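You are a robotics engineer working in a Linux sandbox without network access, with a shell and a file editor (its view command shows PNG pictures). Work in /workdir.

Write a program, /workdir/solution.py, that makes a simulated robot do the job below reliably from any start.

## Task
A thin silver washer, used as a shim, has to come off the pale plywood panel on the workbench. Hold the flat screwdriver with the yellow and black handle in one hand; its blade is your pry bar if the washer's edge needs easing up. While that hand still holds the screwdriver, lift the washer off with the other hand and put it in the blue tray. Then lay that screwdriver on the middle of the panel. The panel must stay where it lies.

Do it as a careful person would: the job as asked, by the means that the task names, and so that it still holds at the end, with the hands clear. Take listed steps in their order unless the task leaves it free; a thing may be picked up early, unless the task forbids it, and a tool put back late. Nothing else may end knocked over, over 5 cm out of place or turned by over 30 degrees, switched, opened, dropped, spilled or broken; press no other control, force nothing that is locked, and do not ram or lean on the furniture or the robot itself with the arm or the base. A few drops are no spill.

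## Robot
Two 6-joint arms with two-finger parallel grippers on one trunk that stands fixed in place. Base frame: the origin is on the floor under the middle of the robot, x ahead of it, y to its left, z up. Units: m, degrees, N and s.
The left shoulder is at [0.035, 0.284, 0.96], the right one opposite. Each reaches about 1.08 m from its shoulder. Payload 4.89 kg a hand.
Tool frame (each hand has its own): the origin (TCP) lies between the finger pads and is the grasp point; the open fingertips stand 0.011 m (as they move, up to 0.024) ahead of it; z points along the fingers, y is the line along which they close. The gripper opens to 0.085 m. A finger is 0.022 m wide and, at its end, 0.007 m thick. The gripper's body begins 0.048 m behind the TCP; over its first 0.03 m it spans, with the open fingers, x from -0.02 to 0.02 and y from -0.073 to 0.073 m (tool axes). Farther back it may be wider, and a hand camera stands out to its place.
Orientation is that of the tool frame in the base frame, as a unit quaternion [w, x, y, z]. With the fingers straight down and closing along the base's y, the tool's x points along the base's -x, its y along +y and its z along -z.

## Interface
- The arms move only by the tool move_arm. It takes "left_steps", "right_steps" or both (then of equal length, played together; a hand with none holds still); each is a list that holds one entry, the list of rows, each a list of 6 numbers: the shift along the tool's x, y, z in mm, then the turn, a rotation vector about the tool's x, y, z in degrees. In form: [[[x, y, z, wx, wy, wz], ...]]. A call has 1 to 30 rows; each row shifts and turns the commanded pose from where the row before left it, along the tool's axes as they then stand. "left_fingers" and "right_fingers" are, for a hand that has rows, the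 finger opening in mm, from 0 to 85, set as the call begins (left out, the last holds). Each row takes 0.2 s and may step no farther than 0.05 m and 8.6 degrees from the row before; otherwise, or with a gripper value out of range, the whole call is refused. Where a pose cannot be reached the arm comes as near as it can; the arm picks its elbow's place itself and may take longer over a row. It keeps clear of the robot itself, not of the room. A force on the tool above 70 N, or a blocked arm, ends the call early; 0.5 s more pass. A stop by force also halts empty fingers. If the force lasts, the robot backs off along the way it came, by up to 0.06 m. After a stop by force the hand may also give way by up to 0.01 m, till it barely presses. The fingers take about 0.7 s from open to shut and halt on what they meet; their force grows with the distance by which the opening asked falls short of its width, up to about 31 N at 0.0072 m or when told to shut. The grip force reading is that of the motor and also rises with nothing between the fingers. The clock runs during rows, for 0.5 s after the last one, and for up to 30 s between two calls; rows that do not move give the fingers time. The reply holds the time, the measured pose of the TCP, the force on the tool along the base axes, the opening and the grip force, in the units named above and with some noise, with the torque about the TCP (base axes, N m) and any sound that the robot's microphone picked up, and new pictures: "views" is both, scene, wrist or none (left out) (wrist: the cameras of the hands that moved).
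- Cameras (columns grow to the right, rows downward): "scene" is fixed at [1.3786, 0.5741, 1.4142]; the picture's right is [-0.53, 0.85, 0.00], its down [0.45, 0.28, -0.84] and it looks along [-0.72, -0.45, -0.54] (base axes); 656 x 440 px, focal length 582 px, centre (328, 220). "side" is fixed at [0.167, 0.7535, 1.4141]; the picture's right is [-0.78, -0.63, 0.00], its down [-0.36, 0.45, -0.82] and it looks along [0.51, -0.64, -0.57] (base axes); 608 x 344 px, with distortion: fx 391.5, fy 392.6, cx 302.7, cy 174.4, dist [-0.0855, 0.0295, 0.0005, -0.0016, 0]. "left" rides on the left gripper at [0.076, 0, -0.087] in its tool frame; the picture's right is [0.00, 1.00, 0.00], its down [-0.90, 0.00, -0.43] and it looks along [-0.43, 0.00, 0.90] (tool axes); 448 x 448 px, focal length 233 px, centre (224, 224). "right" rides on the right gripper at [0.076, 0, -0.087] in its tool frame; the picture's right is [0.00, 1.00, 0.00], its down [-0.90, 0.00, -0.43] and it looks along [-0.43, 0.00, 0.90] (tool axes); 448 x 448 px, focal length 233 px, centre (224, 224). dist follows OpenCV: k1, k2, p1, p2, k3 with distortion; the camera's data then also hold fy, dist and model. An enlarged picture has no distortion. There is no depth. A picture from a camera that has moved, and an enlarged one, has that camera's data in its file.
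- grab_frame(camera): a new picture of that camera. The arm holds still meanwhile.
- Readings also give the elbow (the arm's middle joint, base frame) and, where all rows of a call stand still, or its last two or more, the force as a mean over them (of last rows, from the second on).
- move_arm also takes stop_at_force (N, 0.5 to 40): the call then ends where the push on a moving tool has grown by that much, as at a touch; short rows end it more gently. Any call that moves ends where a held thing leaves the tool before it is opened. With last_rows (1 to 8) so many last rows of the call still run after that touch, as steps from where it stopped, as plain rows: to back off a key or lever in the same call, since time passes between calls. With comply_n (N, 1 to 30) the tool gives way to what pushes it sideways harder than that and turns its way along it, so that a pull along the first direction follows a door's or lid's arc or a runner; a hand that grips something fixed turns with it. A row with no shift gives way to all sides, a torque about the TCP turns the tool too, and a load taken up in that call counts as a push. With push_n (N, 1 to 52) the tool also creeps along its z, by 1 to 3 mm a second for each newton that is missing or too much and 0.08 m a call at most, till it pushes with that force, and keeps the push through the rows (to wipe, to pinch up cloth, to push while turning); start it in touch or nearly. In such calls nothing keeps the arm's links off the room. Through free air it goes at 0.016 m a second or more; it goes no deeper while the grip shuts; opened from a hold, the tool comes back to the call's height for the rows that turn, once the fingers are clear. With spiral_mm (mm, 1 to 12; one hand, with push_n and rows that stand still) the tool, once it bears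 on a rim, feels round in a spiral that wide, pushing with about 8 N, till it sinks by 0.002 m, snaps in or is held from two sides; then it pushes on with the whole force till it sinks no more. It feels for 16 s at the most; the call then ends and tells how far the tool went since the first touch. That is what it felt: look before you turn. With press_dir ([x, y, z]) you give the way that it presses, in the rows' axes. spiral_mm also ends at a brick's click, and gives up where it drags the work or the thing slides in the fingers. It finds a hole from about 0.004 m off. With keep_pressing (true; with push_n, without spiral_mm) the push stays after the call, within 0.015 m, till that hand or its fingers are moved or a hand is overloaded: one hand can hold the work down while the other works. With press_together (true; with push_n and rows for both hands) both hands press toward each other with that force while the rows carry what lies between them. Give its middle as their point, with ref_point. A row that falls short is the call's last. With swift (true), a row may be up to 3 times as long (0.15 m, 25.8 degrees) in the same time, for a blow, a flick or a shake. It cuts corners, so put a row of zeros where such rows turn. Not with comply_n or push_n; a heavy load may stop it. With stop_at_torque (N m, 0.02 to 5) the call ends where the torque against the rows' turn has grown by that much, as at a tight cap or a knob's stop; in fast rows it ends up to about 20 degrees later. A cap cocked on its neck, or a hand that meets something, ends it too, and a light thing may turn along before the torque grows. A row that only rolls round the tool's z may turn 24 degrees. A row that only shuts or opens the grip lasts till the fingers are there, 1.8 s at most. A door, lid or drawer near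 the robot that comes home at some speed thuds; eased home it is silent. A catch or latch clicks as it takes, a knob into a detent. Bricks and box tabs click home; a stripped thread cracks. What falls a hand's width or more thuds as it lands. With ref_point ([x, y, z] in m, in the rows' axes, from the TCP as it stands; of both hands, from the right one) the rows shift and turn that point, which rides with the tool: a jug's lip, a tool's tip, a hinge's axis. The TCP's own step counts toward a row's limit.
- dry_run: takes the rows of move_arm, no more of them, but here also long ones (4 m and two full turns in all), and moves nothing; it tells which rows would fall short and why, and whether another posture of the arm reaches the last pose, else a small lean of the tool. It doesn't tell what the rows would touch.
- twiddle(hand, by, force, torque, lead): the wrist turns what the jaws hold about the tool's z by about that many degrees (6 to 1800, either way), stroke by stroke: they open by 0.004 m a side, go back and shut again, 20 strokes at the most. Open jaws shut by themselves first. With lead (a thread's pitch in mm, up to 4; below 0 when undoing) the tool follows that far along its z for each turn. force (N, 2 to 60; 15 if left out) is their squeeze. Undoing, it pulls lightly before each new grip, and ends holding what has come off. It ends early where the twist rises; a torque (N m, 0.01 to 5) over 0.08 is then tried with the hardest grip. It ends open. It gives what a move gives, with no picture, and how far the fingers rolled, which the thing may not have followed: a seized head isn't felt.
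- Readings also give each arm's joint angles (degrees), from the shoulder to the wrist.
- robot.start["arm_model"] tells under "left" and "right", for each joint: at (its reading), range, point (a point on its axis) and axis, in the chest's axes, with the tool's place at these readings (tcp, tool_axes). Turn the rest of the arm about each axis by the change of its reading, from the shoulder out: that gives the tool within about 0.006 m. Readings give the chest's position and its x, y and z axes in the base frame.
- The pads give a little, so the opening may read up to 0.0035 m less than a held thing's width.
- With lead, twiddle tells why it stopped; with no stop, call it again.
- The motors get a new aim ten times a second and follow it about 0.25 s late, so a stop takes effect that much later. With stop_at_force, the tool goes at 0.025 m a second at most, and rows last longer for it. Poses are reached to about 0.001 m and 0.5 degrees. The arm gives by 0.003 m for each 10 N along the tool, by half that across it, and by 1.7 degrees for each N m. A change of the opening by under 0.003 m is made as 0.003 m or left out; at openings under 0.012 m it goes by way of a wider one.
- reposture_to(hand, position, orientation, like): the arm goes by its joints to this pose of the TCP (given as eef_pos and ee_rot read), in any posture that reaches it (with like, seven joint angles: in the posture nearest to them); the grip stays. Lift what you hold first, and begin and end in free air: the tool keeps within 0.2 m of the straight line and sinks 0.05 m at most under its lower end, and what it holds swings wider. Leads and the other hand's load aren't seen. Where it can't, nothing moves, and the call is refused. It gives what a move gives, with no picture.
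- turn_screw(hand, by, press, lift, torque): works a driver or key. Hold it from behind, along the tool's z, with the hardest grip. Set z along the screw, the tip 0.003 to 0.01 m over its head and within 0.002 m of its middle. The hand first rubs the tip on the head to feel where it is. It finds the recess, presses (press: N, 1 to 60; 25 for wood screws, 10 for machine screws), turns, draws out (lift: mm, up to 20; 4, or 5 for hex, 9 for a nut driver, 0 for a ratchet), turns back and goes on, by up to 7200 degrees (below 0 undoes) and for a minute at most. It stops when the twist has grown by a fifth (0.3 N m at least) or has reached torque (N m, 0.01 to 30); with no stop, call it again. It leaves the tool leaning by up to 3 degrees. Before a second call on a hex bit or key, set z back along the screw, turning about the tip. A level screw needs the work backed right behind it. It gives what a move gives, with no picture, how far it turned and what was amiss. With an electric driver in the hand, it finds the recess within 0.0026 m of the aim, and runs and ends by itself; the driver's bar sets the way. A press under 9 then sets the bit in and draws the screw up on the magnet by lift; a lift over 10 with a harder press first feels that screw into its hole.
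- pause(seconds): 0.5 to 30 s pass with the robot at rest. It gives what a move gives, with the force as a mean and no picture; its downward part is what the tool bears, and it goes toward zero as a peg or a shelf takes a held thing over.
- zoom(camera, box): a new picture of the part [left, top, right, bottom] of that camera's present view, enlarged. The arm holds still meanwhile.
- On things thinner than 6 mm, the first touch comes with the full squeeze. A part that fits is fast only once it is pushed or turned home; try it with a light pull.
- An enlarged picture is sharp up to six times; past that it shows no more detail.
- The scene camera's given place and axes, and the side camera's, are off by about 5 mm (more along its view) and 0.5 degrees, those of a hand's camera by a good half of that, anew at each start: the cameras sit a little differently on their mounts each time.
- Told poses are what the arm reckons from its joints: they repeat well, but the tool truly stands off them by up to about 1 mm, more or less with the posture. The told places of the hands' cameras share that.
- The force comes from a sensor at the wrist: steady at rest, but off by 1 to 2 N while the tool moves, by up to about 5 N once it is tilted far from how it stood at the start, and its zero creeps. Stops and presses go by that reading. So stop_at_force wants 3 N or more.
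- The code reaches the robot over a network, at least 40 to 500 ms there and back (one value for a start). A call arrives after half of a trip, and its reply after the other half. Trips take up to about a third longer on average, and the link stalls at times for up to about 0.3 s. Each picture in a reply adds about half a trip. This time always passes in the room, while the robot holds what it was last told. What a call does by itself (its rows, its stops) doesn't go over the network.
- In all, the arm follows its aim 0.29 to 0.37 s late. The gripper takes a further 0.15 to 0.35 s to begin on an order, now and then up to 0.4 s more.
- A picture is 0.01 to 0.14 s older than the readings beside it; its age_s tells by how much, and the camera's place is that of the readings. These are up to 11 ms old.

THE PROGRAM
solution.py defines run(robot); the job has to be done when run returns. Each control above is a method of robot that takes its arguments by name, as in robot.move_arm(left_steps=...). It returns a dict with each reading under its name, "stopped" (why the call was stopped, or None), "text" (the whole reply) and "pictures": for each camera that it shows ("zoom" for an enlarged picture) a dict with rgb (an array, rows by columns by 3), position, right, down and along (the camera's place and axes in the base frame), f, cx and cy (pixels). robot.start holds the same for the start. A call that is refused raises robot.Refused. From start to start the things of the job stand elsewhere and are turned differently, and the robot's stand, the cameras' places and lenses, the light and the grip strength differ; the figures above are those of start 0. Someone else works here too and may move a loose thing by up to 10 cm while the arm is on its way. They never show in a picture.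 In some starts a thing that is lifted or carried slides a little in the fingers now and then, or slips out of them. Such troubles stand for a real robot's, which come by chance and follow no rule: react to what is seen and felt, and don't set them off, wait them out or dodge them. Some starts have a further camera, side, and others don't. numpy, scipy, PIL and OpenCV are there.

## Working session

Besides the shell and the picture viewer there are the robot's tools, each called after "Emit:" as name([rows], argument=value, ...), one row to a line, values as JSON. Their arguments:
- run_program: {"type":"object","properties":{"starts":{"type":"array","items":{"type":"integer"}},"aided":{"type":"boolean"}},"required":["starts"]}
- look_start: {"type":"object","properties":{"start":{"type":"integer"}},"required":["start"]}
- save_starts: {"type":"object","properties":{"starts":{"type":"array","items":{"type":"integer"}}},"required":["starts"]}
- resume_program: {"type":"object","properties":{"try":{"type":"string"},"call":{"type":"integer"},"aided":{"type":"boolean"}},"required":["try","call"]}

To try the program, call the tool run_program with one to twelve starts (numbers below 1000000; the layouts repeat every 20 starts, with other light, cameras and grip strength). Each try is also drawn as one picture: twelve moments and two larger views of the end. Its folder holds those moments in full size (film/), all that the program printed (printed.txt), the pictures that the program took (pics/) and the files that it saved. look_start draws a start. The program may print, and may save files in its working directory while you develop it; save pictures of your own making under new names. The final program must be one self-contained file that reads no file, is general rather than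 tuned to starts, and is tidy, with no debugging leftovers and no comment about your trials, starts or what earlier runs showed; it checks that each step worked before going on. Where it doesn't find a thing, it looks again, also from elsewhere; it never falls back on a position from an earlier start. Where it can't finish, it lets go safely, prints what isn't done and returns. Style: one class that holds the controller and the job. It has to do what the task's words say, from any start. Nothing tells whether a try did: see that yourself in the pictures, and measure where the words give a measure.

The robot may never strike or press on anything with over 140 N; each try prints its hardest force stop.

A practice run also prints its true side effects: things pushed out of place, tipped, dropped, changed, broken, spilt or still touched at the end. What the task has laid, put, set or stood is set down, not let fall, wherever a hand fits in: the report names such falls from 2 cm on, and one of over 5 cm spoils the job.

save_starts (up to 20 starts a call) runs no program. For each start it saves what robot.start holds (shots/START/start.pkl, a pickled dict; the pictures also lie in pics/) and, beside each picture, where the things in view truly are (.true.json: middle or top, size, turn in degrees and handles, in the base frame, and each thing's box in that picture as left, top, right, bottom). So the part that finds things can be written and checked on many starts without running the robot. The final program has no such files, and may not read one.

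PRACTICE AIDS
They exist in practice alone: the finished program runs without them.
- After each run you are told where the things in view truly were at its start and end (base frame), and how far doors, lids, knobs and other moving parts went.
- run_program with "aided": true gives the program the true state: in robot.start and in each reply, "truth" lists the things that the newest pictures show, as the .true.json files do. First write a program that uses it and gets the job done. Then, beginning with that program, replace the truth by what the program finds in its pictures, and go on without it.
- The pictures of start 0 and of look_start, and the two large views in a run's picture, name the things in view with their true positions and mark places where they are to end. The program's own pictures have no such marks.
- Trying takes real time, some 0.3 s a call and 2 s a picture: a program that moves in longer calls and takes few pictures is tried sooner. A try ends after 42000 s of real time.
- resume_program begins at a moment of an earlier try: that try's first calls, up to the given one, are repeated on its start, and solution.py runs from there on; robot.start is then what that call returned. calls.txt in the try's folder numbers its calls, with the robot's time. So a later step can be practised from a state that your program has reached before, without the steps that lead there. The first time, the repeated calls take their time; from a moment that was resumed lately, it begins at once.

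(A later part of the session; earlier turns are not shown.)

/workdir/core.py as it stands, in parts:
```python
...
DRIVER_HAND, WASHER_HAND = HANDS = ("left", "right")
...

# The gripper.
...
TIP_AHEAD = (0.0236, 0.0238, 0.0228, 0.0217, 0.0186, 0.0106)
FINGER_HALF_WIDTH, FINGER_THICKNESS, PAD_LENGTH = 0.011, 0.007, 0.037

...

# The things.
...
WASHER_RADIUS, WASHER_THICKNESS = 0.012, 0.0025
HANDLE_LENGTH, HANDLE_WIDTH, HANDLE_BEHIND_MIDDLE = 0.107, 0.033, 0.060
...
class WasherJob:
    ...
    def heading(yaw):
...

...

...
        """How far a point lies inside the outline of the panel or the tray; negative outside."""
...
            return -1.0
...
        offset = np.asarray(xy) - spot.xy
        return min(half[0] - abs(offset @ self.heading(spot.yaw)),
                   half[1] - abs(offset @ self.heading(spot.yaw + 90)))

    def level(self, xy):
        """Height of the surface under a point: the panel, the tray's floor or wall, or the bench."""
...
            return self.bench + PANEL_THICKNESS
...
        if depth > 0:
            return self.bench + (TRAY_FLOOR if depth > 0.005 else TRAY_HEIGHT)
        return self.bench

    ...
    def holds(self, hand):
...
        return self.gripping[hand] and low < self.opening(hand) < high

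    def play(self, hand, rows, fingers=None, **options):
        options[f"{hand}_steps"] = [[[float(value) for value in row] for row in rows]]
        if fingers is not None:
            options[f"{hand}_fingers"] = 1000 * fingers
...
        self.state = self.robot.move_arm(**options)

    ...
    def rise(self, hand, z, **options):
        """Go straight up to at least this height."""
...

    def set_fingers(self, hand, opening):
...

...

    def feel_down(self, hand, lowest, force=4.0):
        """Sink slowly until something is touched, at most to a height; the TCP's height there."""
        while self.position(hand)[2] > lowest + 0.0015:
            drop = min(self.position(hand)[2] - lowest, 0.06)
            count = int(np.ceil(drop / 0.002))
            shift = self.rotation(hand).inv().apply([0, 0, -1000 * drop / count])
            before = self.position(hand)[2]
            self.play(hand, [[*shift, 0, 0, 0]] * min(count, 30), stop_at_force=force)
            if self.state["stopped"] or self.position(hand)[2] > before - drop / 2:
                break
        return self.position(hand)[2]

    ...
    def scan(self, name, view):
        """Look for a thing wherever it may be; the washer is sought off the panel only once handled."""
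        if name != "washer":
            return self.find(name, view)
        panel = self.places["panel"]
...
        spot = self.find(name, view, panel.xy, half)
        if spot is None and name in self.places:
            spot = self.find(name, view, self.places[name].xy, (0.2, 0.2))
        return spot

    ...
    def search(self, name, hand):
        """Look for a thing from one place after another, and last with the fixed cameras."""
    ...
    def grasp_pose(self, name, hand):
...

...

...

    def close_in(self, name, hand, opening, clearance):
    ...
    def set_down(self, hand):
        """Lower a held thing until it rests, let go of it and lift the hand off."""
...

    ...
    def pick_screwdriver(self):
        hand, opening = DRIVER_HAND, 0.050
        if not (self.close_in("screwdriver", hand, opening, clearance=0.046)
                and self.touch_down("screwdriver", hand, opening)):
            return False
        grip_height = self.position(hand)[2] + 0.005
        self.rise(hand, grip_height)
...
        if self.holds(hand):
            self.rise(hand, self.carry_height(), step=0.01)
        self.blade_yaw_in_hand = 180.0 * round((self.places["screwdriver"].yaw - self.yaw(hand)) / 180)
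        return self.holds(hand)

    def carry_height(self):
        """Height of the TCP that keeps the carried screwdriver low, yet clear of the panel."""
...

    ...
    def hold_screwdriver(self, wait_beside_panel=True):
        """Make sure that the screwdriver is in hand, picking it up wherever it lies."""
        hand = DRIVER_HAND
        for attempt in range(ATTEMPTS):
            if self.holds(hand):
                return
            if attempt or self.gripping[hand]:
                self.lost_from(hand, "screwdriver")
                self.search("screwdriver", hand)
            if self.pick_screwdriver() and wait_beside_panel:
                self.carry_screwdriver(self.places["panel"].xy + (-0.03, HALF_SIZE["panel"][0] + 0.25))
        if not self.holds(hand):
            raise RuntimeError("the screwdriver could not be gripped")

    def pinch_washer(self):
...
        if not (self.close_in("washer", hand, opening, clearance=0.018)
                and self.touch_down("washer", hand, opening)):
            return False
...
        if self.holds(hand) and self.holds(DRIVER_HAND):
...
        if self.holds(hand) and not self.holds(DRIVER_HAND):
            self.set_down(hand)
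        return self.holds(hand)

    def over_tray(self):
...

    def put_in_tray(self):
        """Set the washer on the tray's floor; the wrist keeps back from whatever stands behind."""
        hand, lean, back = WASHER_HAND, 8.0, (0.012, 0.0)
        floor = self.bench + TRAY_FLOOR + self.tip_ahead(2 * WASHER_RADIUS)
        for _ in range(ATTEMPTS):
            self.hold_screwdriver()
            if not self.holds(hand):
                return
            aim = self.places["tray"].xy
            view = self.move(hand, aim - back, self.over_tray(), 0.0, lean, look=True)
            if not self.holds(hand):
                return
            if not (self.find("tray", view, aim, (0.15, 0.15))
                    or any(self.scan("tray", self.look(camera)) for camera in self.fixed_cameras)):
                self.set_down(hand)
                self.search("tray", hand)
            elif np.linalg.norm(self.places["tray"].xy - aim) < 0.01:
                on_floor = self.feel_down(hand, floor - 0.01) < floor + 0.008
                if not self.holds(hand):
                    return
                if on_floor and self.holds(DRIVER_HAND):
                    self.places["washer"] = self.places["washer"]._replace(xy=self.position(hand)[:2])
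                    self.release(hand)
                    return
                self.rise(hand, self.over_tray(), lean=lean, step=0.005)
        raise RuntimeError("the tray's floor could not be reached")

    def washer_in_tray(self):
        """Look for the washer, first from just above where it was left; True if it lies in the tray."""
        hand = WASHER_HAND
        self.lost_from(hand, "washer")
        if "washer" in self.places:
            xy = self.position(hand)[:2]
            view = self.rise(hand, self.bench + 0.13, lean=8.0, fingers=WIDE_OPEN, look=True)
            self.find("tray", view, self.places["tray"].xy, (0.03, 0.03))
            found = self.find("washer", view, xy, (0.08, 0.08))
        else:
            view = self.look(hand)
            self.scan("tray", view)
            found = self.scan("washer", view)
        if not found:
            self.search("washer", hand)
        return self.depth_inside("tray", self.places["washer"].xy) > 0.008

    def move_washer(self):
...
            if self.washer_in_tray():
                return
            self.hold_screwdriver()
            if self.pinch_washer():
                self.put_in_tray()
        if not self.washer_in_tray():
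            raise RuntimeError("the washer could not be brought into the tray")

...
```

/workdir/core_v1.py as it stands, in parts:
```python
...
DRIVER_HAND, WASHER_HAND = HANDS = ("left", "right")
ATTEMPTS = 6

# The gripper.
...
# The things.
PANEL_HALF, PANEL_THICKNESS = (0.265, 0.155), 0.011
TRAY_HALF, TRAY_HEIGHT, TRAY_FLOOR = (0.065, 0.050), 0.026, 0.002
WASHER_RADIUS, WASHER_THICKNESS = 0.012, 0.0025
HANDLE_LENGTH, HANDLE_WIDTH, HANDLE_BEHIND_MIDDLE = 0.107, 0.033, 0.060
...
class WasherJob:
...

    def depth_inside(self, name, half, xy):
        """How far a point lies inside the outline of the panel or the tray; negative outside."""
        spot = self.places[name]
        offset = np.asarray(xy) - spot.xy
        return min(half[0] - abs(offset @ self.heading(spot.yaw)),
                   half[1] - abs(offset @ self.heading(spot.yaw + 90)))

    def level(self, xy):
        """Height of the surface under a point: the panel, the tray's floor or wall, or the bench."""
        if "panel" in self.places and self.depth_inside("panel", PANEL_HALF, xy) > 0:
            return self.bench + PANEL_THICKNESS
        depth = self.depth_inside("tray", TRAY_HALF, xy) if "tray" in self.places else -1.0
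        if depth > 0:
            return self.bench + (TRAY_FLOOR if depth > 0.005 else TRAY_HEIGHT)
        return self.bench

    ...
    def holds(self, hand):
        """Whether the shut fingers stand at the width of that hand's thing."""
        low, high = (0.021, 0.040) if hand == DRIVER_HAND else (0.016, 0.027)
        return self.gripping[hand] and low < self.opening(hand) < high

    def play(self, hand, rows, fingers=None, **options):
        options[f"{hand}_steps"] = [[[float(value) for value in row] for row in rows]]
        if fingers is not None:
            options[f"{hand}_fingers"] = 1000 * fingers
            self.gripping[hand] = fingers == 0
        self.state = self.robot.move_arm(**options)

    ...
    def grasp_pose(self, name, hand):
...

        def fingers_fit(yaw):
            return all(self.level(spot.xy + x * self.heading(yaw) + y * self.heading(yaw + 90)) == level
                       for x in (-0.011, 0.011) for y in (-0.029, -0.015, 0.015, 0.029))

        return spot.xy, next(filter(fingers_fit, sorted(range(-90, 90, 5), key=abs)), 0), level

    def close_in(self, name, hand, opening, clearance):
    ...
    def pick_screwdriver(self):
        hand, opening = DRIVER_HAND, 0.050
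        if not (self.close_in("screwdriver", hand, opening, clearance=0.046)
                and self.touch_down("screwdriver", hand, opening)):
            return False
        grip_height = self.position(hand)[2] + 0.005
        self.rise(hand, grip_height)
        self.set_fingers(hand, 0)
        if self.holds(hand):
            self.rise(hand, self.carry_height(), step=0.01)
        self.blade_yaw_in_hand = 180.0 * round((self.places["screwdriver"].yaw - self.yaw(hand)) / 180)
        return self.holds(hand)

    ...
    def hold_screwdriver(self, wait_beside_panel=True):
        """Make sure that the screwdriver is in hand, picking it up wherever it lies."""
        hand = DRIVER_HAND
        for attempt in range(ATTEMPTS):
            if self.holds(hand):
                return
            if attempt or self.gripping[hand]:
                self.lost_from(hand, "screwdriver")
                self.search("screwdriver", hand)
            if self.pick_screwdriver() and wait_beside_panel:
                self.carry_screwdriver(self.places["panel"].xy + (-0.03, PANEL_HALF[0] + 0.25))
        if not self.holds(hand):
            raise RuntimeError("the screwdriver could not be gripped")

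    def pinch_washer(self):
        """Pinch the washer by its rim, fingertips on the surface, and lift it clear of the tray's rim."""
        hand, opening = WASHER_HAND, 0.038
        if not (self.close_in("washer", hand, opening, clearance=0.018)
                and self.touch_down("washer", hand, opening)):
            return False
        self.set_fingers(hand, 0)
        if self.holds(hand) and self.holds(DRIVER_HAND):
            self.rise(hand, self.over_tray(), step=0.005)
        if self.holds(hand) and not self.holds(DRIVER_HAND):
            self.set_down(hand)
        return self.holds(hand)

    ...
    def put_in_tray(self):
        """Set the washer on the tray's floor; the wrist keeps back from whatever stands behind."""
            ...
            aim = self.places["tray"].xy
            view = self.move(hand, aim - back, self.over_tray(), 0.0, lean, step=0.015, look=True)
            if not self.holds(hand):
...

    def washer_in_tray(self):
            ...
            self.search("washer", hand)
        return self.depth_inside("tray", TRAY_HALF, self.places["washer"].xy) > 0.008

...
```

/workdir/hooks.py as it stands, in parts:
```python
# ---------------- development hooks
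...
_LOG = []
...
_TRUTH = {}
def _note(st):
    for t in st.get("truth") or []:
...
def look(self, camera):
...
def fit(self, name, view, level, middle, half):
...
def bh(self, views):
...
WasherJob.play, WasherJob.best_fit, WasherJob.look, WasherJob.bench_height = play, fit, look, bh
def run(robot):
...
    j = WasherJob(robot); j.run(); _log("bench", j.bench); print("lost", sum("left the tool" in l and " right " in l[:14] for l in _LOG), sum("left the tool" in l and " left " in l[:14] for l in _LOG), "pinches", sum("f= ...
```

```bash
cd /workdir && cp core.py core_v1.py && python3 - <<'EOF'
s = open('core.py').read()
def rep(a, b, n=1):
    global s
    assert s.count(a) == n, (s.count(a), a)
    s = s.replace(a, b)

rep('''ATTEMPTS = 6
''', '''ATTEMPTS, WASHER_ATTEMPTS = 8, 20
''')
rep('''FINGER_HALF_WIDTH, FINGER_THICKNESS, PAD_LENGTH = 0.011, 0.007, 0.037
''', '''FINGER_HALF_WIDTH, FINGER_THICKNESS, PAD_LENGTH = 0.011, 0.007, 0.037

# The opening asked for in a grip, and what it reads while the thing is held.
# The washer is squeezed only lightly, so that it does not flip out from between the pads.
GRIP_OPENING = {DRIVER_HAND: 0.0, WASHER_HAND: 0.021}
HELD_OPENING = {DRIVER_HAND: (0.021, 0.040), WASHER_HAND: (0.0222, 0.027)}
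''')
rep('''PANEL_HALF, PANEL_THICKNESS = (0.265, 0.155), 0.011
TRAY_HALF, TRAY_HEIGHT, TRAY_FLOOR = (0.065, 0.050), 0.026, 0.002
''', '''HALF_SIZE = {"panel": (0.265, 0.155), "tray": (0.065, 0.050)}
PANEL_THICKNESS, TRAY_HEIGHT, TRAY_FLOOR = 0.011, 0.026, 0.002
''')
rep('''    def depth_inside(self, name, half, xy):
        """How far a point lies inside the outline of the panel or the tray; negative outside."""
        spot = self.places[name]
''', '''    def depth_inside(self, name, xy):
        """How far a point lies inside the outline of the panel or the tray; negative outside."""
        if name not in self.places:
            return -1.0
        spot, half = self.places[name], HALF_SIZE[name]
''')
rep('''        if "panel" in self.places and self.depth_inside("panel", PANEL_HALF, xy) > 0:
            return self.bench + PANEL_THICKNESS
        depth = self.depth_inside("tray", TRAY_HALF, xy) if "tray" in self.places else -1.0
''', '''        if self.depth_inside("panel", xy) > 0:
            return self.bench + PANEL_THICKNESS
        depth = self.depth_inside("tray", xy)
''')
rep('''        """Whether the shut fingers stand at the width of that hand's thing."""
        low, high = (0.021, 0.040) if hand == DRIVER_HAND else (0.016, 0.027)
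''', '''        """Whether the gripping fingers stand at the width of that hand's thing."""
        low, high = HELD_OPENING[hand]
''')
rep('''            self.gripping[hand] = fingers == 0
''', '''            self.gripping[hand] = False
''')
rep('''    def feel_down(self''', '''    def grip(self, hand):
        self.set_fingers(hand, GRIP_OPENING[hand])
        self.gripping[hand] = True

    def feel_down(self''')
rep('''        panel = self.places["panel"]
        half = (PANEL_HALF[0] * np.abs(self.heading(panel.yaw))
                + PANEL_HALF[1] * np.abs(self.heading(panel.yaw + 90)))
''', '''        panel = self.places["panel"]
        half = HALF_SIZE["panel"] @ np.abs([self.heading(panel.yaw), self.heading(panel.yaw + 90)])
''')
rep('''        def fingers_fit(yaw):
            return all(self.level(spot.xy + x * self.heading(yaw) + y * self.heading(yaw + 90)) == level
                       for x in (-0.011, 0.011) for y in (-0.029, -0.015, 0.015, 0.029))

        return spot.xy, next(filter(fingers_fit, sorted(range(-90, 90, 5), key=abs)), 0), level
''', '''        def merit(pose):
            """Room between the fingers and the edges of panel and tray, less a little for going aside."""
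            xy, yaw = pose
            corners = [xy + x * self.heading(yaw) + y * self.heading(yaw + 90)
                       for x in (-FINGER_HALF_WIDTH, FINGER_HALF_WIDTH) for y in (-0.03, -0.012, 0.012, 0.03)]
            room = min(self.depth_inside(thing, corner) * np.sign(self.depth_inside(thing, spot.xy))
                       for thing in HALF_SIZE for corner in corners)
            return min(room, 0.007) - 0.3 * np.linalg.norm(xy - spot.xy) - 1e-5 * abs(yaw - self.yaw(hand))

        poses = [(spot.xy + aside * self.heading(yaw), yaw)
                 for yaw in range(-90, 91, 5) for aside in (-0.006, -0.003, 0.0, 0.003, 0.006)]
        return *max(poses, key=merit), level
''')
rep('''        self.set_fingers(hand, 0)
        if self.holds(hand):
            self.rise(hand, self.carry_height()''', '''        self.grip(hand)
        if self.holds(hand):
            self.rise(hand, self.carry_height()''')
rep('''PANEL_HALF[0] + 0.25''', '''HALF_SIZE["panel"][0] + 0.25''')
rep('''        """Pinch the washer by its rim, fingertips on the surface, and lift it clear of the tray's rim."""
        hand, opening = WASHER_HAND, 0.038
''', '''        """Pinch the washer by its rim, fingertips pressed lightly down, and lift it above the tray's rim."""
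        hand, opening = WASHER_HAND, 0.034
''')
rep('''        self.set_fingers(hand, 0)
        if self.holds(hand) and self.holds(DRIVER_HAND):
            self.rise(hand, self.over_tray(), step=0.005)
''', '''        self.play(hand, [[0, 0, 1.5, 0, 0, 0], np.zeros(6)])
        self.grip(hand)
        if self.holds(hand) and self.holds(DRIVER_HAND):
            self.rise(hand, self.over_tray(), step=0.01)
''')
rep('''self.over_tray(), 0.0, lean, step=0.015, look=True)''', '''self.over_tray(), 0.0, lean, look=True)''')
rep('''                self.search("tray", hand)
            elif np.linalg.norm''', '''                self.set_down(hand)
                self.search("tray", hand)
            elif np.linalg.norm''')
rep('''self.depth_inside("tray", TRAY_HALF, self.places["washer"].xy)''', '''self.depth_inside("tray", self.places["washer"].xy)''')
rep('''    def move_washer(self):
        for _ in range(ATTEMPTS):''', '''    def move_washer(self):
        for _ in range(WASHER_ATTEMPTS):''')
open('core.py', 'w').write(s)

h = open('hooks.py').read()
h = h.replace("import time as _t\n", "import builtins as _b\n_LOG = []\ndef _log(*a):\n    _LOG.append(' '.join(str(x) for x in a)); open('log.txt', 'a').write(_LOG[-1] + '\\n')\n")
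head, tail = h.split("_LOG = []\n")
tail = tail.replace("    print(", "    _log(").replace('; print("   look"', '; _log("   look"').replace('; print("      bench"', '; _log("      bench"').replace('; print("bench", j.bench)', '; _log("bench", j.bench); print("lost", sum("left the tool" in l and " right " in l[:14] for l in _LOG), sum("left the tool" in l and " left " in l[:14] for l in _LOG), "pinches", sum("f=0.021 " in l for l in _LOG), "picks", sum("f=0.0 " in l for l in _LOG))')
tail = tail.replace("_TRUTH.clear();", "_TRUTH.clear(); _LOG.clear();")
open('hooks.py', 'w').write(head + "_LOG = []\n" + tail)
EOF
grep -n "PANEL_HALF\|TRAY_HALF" core.py; cat core.py hooks.py > solution.py; python3 -c "import solution" && tail -32 solution.py | cut -c1-200
```

```text
# ---------------- development hooks
import builtins as _b
_LOG = []
def _log(*a):
    _LOG.append(' '.join(str(x) for x in a)); open('log.txt', 'a').write(_LOG[-1] + '\n')
_TRUTH = {}
def _note(st):
    for t in st.get("truth") or []:
        if t["name"] == "parts tray" and t["centre"][1] > 0.1: continue
        _TRUTH[t["name"]] = t
_NAMES = {"screwdriver": "flat screwdriver", "tray": "parts tray", "panel": "plywood back blank", "washer": "washer"}
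_play, _fit, _look, _bh = WasherJob.play, WasherJob.best_fit, WasherJob.look, WasherJob.bench_height
def play(self, hand, rows, fingers=None, **o):
    _play(self, hand, rows, fingers, **o); t = self.state; _note(t)
    extra = [l for l in t["text"].split("\n") if not l.startswith(("time", "left_", "right_", "chest", "left joints", "right joints", "truth"))]
    _log(f"{t['time']:6.1f} {hand:5} n={len(rows):2} f={fingers} {t[hand+'_eef_pos']} yaw={self.yaw(hand):.0f} F={t[hand+'_ft_force']} wL={t['left_grip_width']} wR={t['right_grip_width']} {'TOUCH' if 
def look(self, camera):
    v = _look(self, camera); _note(self.state); _log("   look", camera); return v
def fit(self, name, view, level, middle, half):
    s = _fit(self, name, view, level, middle, half); t = _TRUTH.get(_NAMES[name]); e = ""
    if t:
        m = 360 if name == "screwdriver" else 180
        e = f"err {((s.xy - t['centre'][:2]) * 1000).round(1)} dyaw {(s.yaw - t['yaw'] - (90 if name == 'panel' else 0) + m / 2) % m - m / 2:.1f} truth {t['centre']} tilt {t['tilt']}"
    _log(f"      fit {name} camz={view['position'][2]:.3f} lev={level:.4f} half={half[0]:.2f} {s.xy.round(4)} yaw={s.yaw:.1f} score={s.score:.2f} {e}")
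    return s
def bh(self, views):
    z = _bh(self, views); _log("      bench", round(z, 4), {h: ((self.mount_error[h] * 1000).round(1).tolist(), round(float(self.mount_quality[h]), 2)) for h in HANDS}); return z
WasherJob.play, WasherJob.best_fit, WasherJob.look, WasherJob.bench_height = play, fit, look, bh
def run(robot):
    _TRUTH.clear(); _LOG.clear(); _note(robot.start)
    j = WasherJob(robot); j.run(); _log("bench", j.bench); print("lost", sum("left the tool" in l and " right " in l[:14] for l in _LOG), sum("left the tool" in l and " left " in l[:14] for l in _LOG)
```

Emit:
run_program(starts=[21,22,23,25,26,27])

```text
start 21: the program ran to its end; ended at 106 s after 39 calls; force stops 0; side effects: none; picture: runs/006_start21/film.png
truly, at the start (base frame, m): flat screwdriver middle [0.76, 0.482, 0.765], turned -14.0 degrees; washer middle [0.863, -0.201, 0.762], turned -138.0 degrees; parts tray middle [0.814, -0.366, 0.763], turned 161.0 degrees; plywood back blank middle [0.81, -0.015, 0.755], turned 0.0 degrees; spray bottle trigger middle [0.923, -0.35, 0.975], turned to -0.0 degrees (shut 0.0, open 20.0); spray bottle middle [0.96, -0.35, 0.885], turned 0.0 degrees
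truly, at the end (base frame, m): flat screwdriver middle [0.803, -0.024, 0.773], turned -94.0 degrees; washer middle [0.801, -0.366, 0.755], turned -136.0 degrees; parts tray middle [0.814, -0.366, 0.763], turned 161.0 degrees; plywood back blank middle [0.81, -0.015, 0.755], turned 0.0 degrees; spray bottle trigger middle [0.923, -0.35, 0.975], turned to -0.0 degrees (shut 0.0, open 20.0); castor middle [0.961, 0.272, 0.776], turned 80.0 degrees; spares drawer middle [0.835, 0.09, 0.625], slid to 0.0 (shut 0.0, open 0.36); third swivel hood of the base middle [0.987, 0.278, 0.776], turned to -0.0 degrees (shut 0.0, open 360.0); third twin wheel of the base middle [1.006, 0.282, 0.776], turned to 0.0 degrees (shut 0.0, open 360.0); castor middle [1.081, 0.258, 0.776], turned 100.0 degrees; fourth swivel hood of the base middle [1.103, 0.274, 0.776], turned to -0.0 degrees (shut 0.0, open 360.0); spray bottle middle [0.96, -0.35, 0.885], turned 0.0 degrees; fourth twin wheel of the base middle [1.12, 0.284, 0.776], turned to 0.0 degrees (shut 0.0, open 360.0); long screw middle [0.953, 0.398, 0.759], turned 27.0 degrees; long screw middle [0.997, 0.398, 0.759], turned 74.0 degrees
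truly, parts that move: spray bottle trigger turns from 0 (shut) to 20 (open) degrees: -0 at the start, -0 to -0 on the way, -0 at the end; tool drawer slides from 0 (shut) to 360 (open) mm: 0 at the start, 0 to 0 on the way, 0 at the end; third swivel hood of the base turns from 0 (shut) to 360 (open) degrees: -0 at the start, -0 to -0 on the way, -0 at the end; third twin wheel of the base turns from 0 (shut) to 360 (open) degrees: 0 at the start, 0 to 0 on the way, 0 at the end; spares drawer slides from 0 (shut) to 360 (open) mm: 0 at the start, 0 to 0 on the way, 0 at the end; fourth swivel hood of the base turns from 0 (shut) to 360 (open) degrees: -0 at the start, -0 to -0 on the way, -0 at the end; fourth twin wheel of the base turns from 0 (shut) to 360 (open) degrees: 0 at the start, 0 to 0 on the way, 0 at the end
Done: find the things
Done: pick up the screwdriver
Done: put the washer in the tray
Done: lay the screwdriver on the middle of the panel
lost 0 0 pinches 1 picks 1

start 22: the program ran to its end; ended at 237 s after 91 calls; force stops 0; side effects: none; picture: runs/006_start22/film.png
truly, at the start (base frame, m): flat screwdriver middle [0.682, 0.373, 0.765], turned 101.0 degrees; washer middle [0.721, -0.077, 0.762], turned -113.0 degrees; parts tray middle [0.686, -0.37, 0.763], turned -12.0 degrees; plywood back blank middle [0.76, -0.015, 0.755], turned 0.0 degrees; spray bottle trigger middle [0.873, -0.35, 0.975], turned to -0.0 degrees (shut 0.0, open 20.0); spray bottle middle [0.91, -0.35, 0.885], turned 0.0 degrees; castor middle [0.911, 0.272, 0.776], turned 80.0 degrees; long screw middle [0.903, 0.398, 0.759], turned 27.0 degrees; third swivel hood of the base middle [0.937, 0.278, 0.776], turned to -0.0 degrees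 (shut 0.0, open 360.0); long screw middle [0.914, 0.438, 0.759], turned 121.0 degrees; third twin wheel of the base middle [0.956, 0.282, 0.776], turned to 0.0 degrees (shut 0.0, open 360.0); short screw middle [0.905, 0.48, 0.759], turned -50.0 degrees; parts tray middle [0.925, 0.44, 0.763], turned 90.0 degrees; long screw middle [0.947, 0.398, 0.759], turned 74.0 degrees
truly, at the end (base frame, m): flat screwdriver middle [0.756, -0.02, 0.776], turned -91.0 degrees; washer middle [0.678, -0.366, 0.755], turned -113.0 degrees; parts tray middle [0.686, -0.37, 0.763], turned -12.0 degrees; plywood back blank middle [0.76, -0.015, 0.755], turned 0.0 degrees; spray bottle trigger middle [0.873, -0.35, 0.975], turned to -0.0 degrees (shut 0.0, open 20.0); castor middle [0.911, 0.272, 0.776], turned 80.0 degrees; spares drawer middle [0.785, 0.09, 0.625], slid to 0.0 (shut 0.0, open 0.36); third swivel hood of the base middle [0.937, 0.278, 0.776], turned to -0.0 degrees (shut 0.0, open 360.0); third twin wheel of the base middle [0.956, 0.282, 0.776], turned to 0.0 degrees (shut 0.0, open 360.0); castor middle [1.031, 0.258, 0.776], turned 100.0 degrees; fourth swivel hood of the base middle [1.053, 0.274, 0.776], turned to -0.0 degrees (shut 0.0, open 360.0); spray bottle middle [0.91, -0.35, 0.885], turned 0.0 degrees; long screw middle [0.903, 0.398, 0.759], turned 27.0 degrees; fourth twin wheel of the base middle [1.07, 0.284, 0.776], turned to 0.0 degrees (shut 0.0, open 360.0); long screw middle [0.947, 0.398, 0.759], turned 74.0 degrees
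truly, parts that move: spray bottle trigger turns from 0 (shut) to 20 (open) degrees: -0 at the start, -0 to -0 on the way, -0 at the end; third swivel hood of the base turns from 0 (shut) to 360 (open) degrees: -0 at the start, -0 to -0 on the way, -0 at the end; third twin wheel of the base turns from 0 (shut) to 360 (open) degrees: 0 at the start, 0 to 0 on the way, 0 at the end; spares drawer slides from 0 (shut) to 360 (open) mm: 0 at the start, 0 to 0 on the way, 0 at the end; fourth swivel hood of the base turns from 0 (shut) to 360 (open) degrees: -0 at the start, -0 to -0 on the way, -0 at the end; fourth twin wheel of the base turns from 0 (shut) to 360 (open) degrees: 0 at the start, 0 to 0 on the way, 0 at the end
Done: find the things
Done: pick up the screwdriver
Done: put the washer in the tray
Done: lay the screwdriver on the middle of the panel
lost 0 5 pinches 1 picks 6

start 23: the program ran to its end; ended at 101 s after 39 calls; force stops 0; side effects: none; picture: runs/006_start23/film.png
truly, at the start (base frame, m): flat screwdriver middle [0.71, 0.436, 0.765], turned 125.0 degrees; washer middle [0.621, -0.046, 0.762], turned 117.0 degrees; parts tray middle [0.702, -0.362, 0.763], turned -176.0 degrees; plywood back blank middle [0.71, -0.015, 0.755], turned 0.0 degrees; spray bottle trigger middle [0.823, -0.35, 0.975], turned to -0.0 degrees (shut 0.0, open 20.0); spray bottle middle [0.86, -0.35, 0.885], turned 0.0 degrees
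truly, at the end (base frame, m): flat screwdriver middle [0.71, -0.017, 0.776], turned -89.0 degrees; washer middle [0.69, -0.358, 0.755], turned 117.0 degrees; parts tray middle [0.702, -0.362, 0.763], turned -176.0 degrees; plywood back blank middle [0.71, -0.015, 0.755], turned 0.0 degrees; spray bottle trigger middle [0.823, -0.35, 0.975], turned to -0.0 degrees (shut 0.0, open 20.0); castor middle [0.861, 0.272, 0.776], turned 80.0 degrees; spares drawer middle [0.735, 0.09, 0.625], slid to 0.0 (shut 0.0, open 0.36); third swivel hood of the base middle [0.887, 0.278, 0.776], turned to -0.0 degrees (shut 0.0, open 360.0); third twin wheel of the base middle [0.906, 0.282, 0.776], turned to 0.0 degrees (shut 0.0, open 360.0); castor middle [0.981, 0.258, 0.776], turned 100.0 degrees; fourth swivel hood of the base middle [1.003, 0.274, 0.776], turned to -0.0 degrees (shut 0.0, open 360.0); spray bottle middle [0.86, -0.35, 0.885], turned 0.0 degrees; long screw middle [0.853, 0.398, 0.759], turned 27.0 degrees; fourth twin wheel of the base middle [1.02, 0.284, 0.776], turned to 0.0 degrees (shut 0.0, open 360.0); long screw middle [0.897, 0.398, 0.759], turned 74.0 degrees
truly, parts that move: spray bottle trigger turns from 0 (shut) to 20 (open) degrees: -0 at the start, -0 to -0 on the way, -0 at the end; third swivel hood of the base turns from 0 (shut) to 360 (open) degrees: -0 at the start, -0 to -0 on the way, -0 at the end; third twin wheel of the base turns from 0 (shut) to 360 (open) degrees: 0 at the start, 0 to 0 on the way, 0 at the end; fourth swivel hood of the base turns from 0 (shut) to 360 (open) degrees: -0 at the start, -0 to -0 on the way, -0 at the end; spares drawer slides from 0 (shut) to 360 (open) mm: 0 at the start, 0 to 0 on the way,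 0 at the end; fourth twin wheel of the base turns from 0 (shut) to 360 (open) degrees: 0 at the start, 0 to 0 on the way, 0 at the end
Done: find the things
Done: pick up the screwdriver
Done: put the washer in the tray
Done: lay the screwdriver on the middle of the panel
lost 0 0 pinches 1 picks 1

start 25: the program ran to its end; ended at 136 s after 55 calls; force stops 0; side effects: none; picture: runs/006_start25/film.png
truly, at the start (base frame, m): flat screwdriver middle [0.718, 0.477, 0.765], turned 21.0 degrees; washer middle [0.722, -0.212, 0.762], turned -137.0 degrees; parts tray middle [0.73, -0.35, 0.763], turned 90.0 degrees; plywood back blank middle [0.76, -0.015, 0.755], turned 0.0 degrees; spray bottle trigger middle [0.873, -0.35, 0.975], turned to -0.0 degrees (shut 0.0, open 20.0); spray bottle middle [0.91, -0.35, 0.885], turned 0.0 degrees; castor middle [0.911, 0.272, 0.776], turned 80.0 degrees; third swivel hood of the base middle [0.937, 0.278, 0.776], turned to -0.0 degrees (shut 0.0, open 360.0); long screw middle [0.903, 0.398, 0.759], turned 27.0 degrees; third twin wheel of the base middle [0.956, 0.282, 0.776], turned to 0.0 degrees (shut 0.0, open 360.0); long screw middle [0.914, 0.438, 0.759], turned 121.0 degrees; spares drawer middle [0.785, 0.09, 0.625], slid to 0.0 (shut 0.0, open 0.36)
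truly, at the end (base frame, m): flat screwdriver middle [0.757, -0.015, 0.776], turned -90.0 degrees; washer middle [0.72, -0.35, 0.755], turned -117.0 degrees; parts tray middle [0.73, -0.35, 0.763], turned 90.0 degrees; plywood back blank middle [0.76, -0.015, 0.755], turned 0.0 degrees; spray bottle trigger middle [0.873, -0.35, 0.975], turned to -0.0 degrees (shut 0.0, open 20.0); castor middle [0.911, 0.272, 0.776], turned 80.0 degrees; spares drawer middle [0.785, 0.09, 0.625], slid to 0.0 (shut 0.0, open 0.36); third swivel hood of the base middle [0.937, 0.278, 0.776], turned to -0.0 degrees (shut 0.0, open 360.0); third twin wheel of the base middle [0.956, 0.282, 0.776], turned to 0.0 degrees (shut 0.0, open 360.0); castor middle [1.031, 0.258, 0.776], turned 100.0 degrees; fourth swivel hood of the base middle [1.053, 0.274, 0.776], turned to -0.0 degrees (shut 0.0, open 360.0); spray bottle middle [0.91, -0.35, 0.885], turned 0.0 degrees; long screw middle [0.903, 0.398, 0.759], turned 27.0 degrees; fourth twin wheel of the base middle [1.07, 0.284, 0.776], turned to 0.0 degrees (shut 0.0, open 360.0); long screw middle [0.947, 0.398, 0.759], turned 74.0 degrees
truly, parts that move: spray bottle trigger turns from 0 (shut) to 20 (open) degrees: -0 at the start, -0 to -0 on the way, -0 at the end; third swivel hood of the base turns from 0 (shut) to 360 (open) degrees: -0 at the start, -0 to -0 on the way, -0 at the end; third twin wheel of the base turns from 0 (shut) to 360 (open) degrees: 0 at the start, 0 to 0 on the way, 0 at the end; spares drawer slides from 0 (shut) to 360 (open) mm: 0 at the start, 0 to 0 on the way, 0 at the end; tool drawer slides from 0 (shut) to 360 (open) mm: 0 at the start, 0 to 0 on the way, 0 at the end; fourth swivel hood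 of the base turns from 0 (shut) to 360 (open) degrees: -0 at the start, -0 to -0 on the way, -0 at the end; fourth twin wheel of the base turns from 0 (shut) to 360 (open) degrees: 0 at the start, 0 to 0 on the way, 0 at the end
Done: find the things
Done: pick up the screwdriver
Done: put the washer in the tray
Done: lay the screwdriver on the middle of the panel
lost 1 2 pinches 1 picks 3

start 26: the program ran to its end; ended at 99 s after 38 calls; force stops 0; side effects: none; picture: runs/006_start26/film.png
truly, at the start (base frame, m): flat screwdriver middle [0.753, 0.465, 0.765], turned -98.0 degrees; washer middle [0.733, 0.009, 0.762], turned -117.0 degrees; parts tray middle [0.78, -0.3, 0.763], turned 90.0 degrees; plywood back blank middle [0.81, 0.035, 0.755], turned 0.0 degrees; castor middle [0.961, 0.322, 0.776], turned 80.0 degrees; spray bottle trigger middle [0.923, -0.3, 0.975], turned to -0.0 degrees (shut 0.0, open 20.0); third swivel hood of the base middle [0.987, 0.328, 0.776], turned to -0.0 degrees (shut 0.0, open 360.0)
truly, at the end (base frame, m): flat screwdriver middle [0.809, 0.031, 0.776], turned -91.0 degrees; washer middle [0.772, -0.299, 0.755], turned -114.0 degrees; parts tray middle [0.78, -0.3, 0.763], turned 90.0 degrees; plywood back blank middle [0.81, 0.035, 0.755], turned 0.0 degrees; spray bottle trigger middle [0.923, -0.3, 0.975], turned to -0.0 degrees (shut 0.0, open 20.0); castor middle [0.961, 0.322, 0.776], turned 80.0 degrees; spares drawer middle [0.835, 0.14, 0.625], slid to 0.0 (shut 0.0, open 0.36); third swivel hood of the base middle [0.987, 0.328, 0.776], turned to -0.0 degrees (shut 0.0, open 360.0); third twin wheel of the base middle [1.006, 0.332, 0.776], turned to 0.0 degrees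 (shut 0.0, open 360.0); castor middle [1.081, 0.308, 0.776], turned 100.0 degrees; fourth swivel hood of the base middle [1.103, 0.324, 0.776], turned to -0.0 degrees (shut 0.0, open 360.0); spray bottle middle [0.96, -0.3, 0.885], turned 0.0 degrees; fourth twin wheel of the base middle [1.12, 0.334, 0.776], turned to 0.0 degrees (shut 0.0, open 360.0); long screw middle [0.953, 0.448, 0.759], turned 27.0 degrees; long screw middle [0.997, 0.448, 0.759], turned 74.0 degrees
truly, parts that move: spray bottle trigger turns from 0 (shut) to 20 (open) degrees: -0 at the start, -0 to -0 on the way, -0 at the end; third swivel hood of the base turns from 0 (shut) to 360 (open) degrees: -0 at the start, -0 to -0 on the way, -0 at the end; third twin wheel of the base turns from 0 (shut) to 360 (open) degrees: 0 at the start, 0 to 0 on the way, 0 at the end; spares drawer slides from 0 (shut) to 360 (open) mm: 0 at the start, 0 to 0 on the way, 0 at the end; fourth swivel hood of the base turns from 0 (shut) to 360 (open) degrees: -0 at the start, -0 to -0 on the way, -0 at the end; fourth twin wheel of the base turns from 0 (shut) to 360 (open) degrees: 0 at the start, 0 to 0 on the way, 0 at the end
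Done: find the things
Done: pick up the screwdriver
Done: put the washer in the tray
Done: lay the screwdriver on the middle of the panel
lost 0 0 pinches 1 picks 1

start 27: the program ran to its end; ended at 95 s after 35 calls; force stops 0; side effects: none; picture: runs/006_start27/film.png
truly, at the start (base frame, m): flat screwdriver middle [0.739, 0.423, 0.765], turned 35.0 degrees; washer middle [0.852, -0.054, 0.762], turned 83.0 degrees; parts tray middle [0.78, -0.3, 0.763], turned 90.0 degrees; plywood back blank middle [0.81, 0.035, 0.755], turned 0.0 degrees; spray bottle trigger middle [0.923, -0.3, 0.975], turned to -0.0 degrees (shut 0.0, open 20.0); castor middle [0.961, 0.322, 0.776], turned 80.0 degrees; spray bottle middle [0.96, -0.3, 0.885], turned 0.0 degrees; third swivel hood of the base middle [0.987, 0.328, 0.776], turned to -0.0 degrees (shut 0.0, open 360.0)
truly, at the end (base frame, m): flat screwdriver middle [0.812, 0.034, 0.776], turned -90.0 degrees; washer middle [0.77, -0.298, 0.755], turned 81.0 degrees; parts tray middle [0.78, -0.3, 0.763], turned 90.0 degrees; plywood back blank middle [0.81, 0.035, 0.755], turned 0.0 degrees; spray bottle trigger middle [0.923, -0.3, 0.975], turned to -0.0 degrees (shut 0.0, open 20.0); castor middle [0.961, 0.322, 0.776], turned 80.0 degrees; spares drawer middle [0.835, 0.14, 0.625], slid to 0.0 (shut 0.0, open 0.36); third swivel hood of the base middle [0.987, 0.328, 0.776], turned to -0.0 degrees (shut 0.0, open 360.0); third twin wheel of the base middle [1.006, 0.332, 0.776], turned to 0.0 degrees (shut 0.0, open 360.0); castor middle [1.081, 0.308, 0.776], turned 100.0 degrees; fourth swivel hood of the base middle [1.103, 0.324, 0.776], turned to -0.0 degrees (shut 0.0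, open 360.0); spray bottle middle [0.96, -0.3, 0.885], turned 0.0 degrees; fourth twin wheel of the base middle [1.12, 0.334, 0.776], turned to 0.0 degrees (shut 0.0, open 360.0); long screw middle [0.953, 0.448, 0.759], turned 27.0 degrees; long screw middle [0.997, 0.448, 0.759], turned 74.0 degrees
truly, parts that move: spray bottle trigger turns from 0 (shut) to 20 (open) degrees: -0 at the start, -0 to -0 on the way, -0 at the end; third swivel hood of the base turns from 0 (shut) to 360 (open) degrees: -0 at the start, -0 to -0 on the way, -0 at the end; third twin wheel of the base turns from 0 (shut) to 360 (open) degrees: 0 at the start, 0 to 0 on the way, 0 at the end; spares drawer slides from 0 (shut) to 360 (open) mm: 0 at the start, 0 to 0 on the way, 0 at the end; tool drawer slides from 0 (shut) to 360 (open) mm: 0 at the start, 0 to 0 on the way, 0 at the end; fourth swivel hood of the base turns from 0 (shut) to 360 (open) degrees: -0 at the start, -0 to -0 on the way, -0 at the end; fourth twin wheel of the base turns from 0 (shut) to 360 (open) degrees: 0 at the start, 0 to 0 on the way, 0 at the end
Done: find the things
Done: pick up the screwdriver
Done: put the washer in the tray
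Done: lay the screwdriver on the middle of the panel
lost 0 0 pinches 1 picks 1
```

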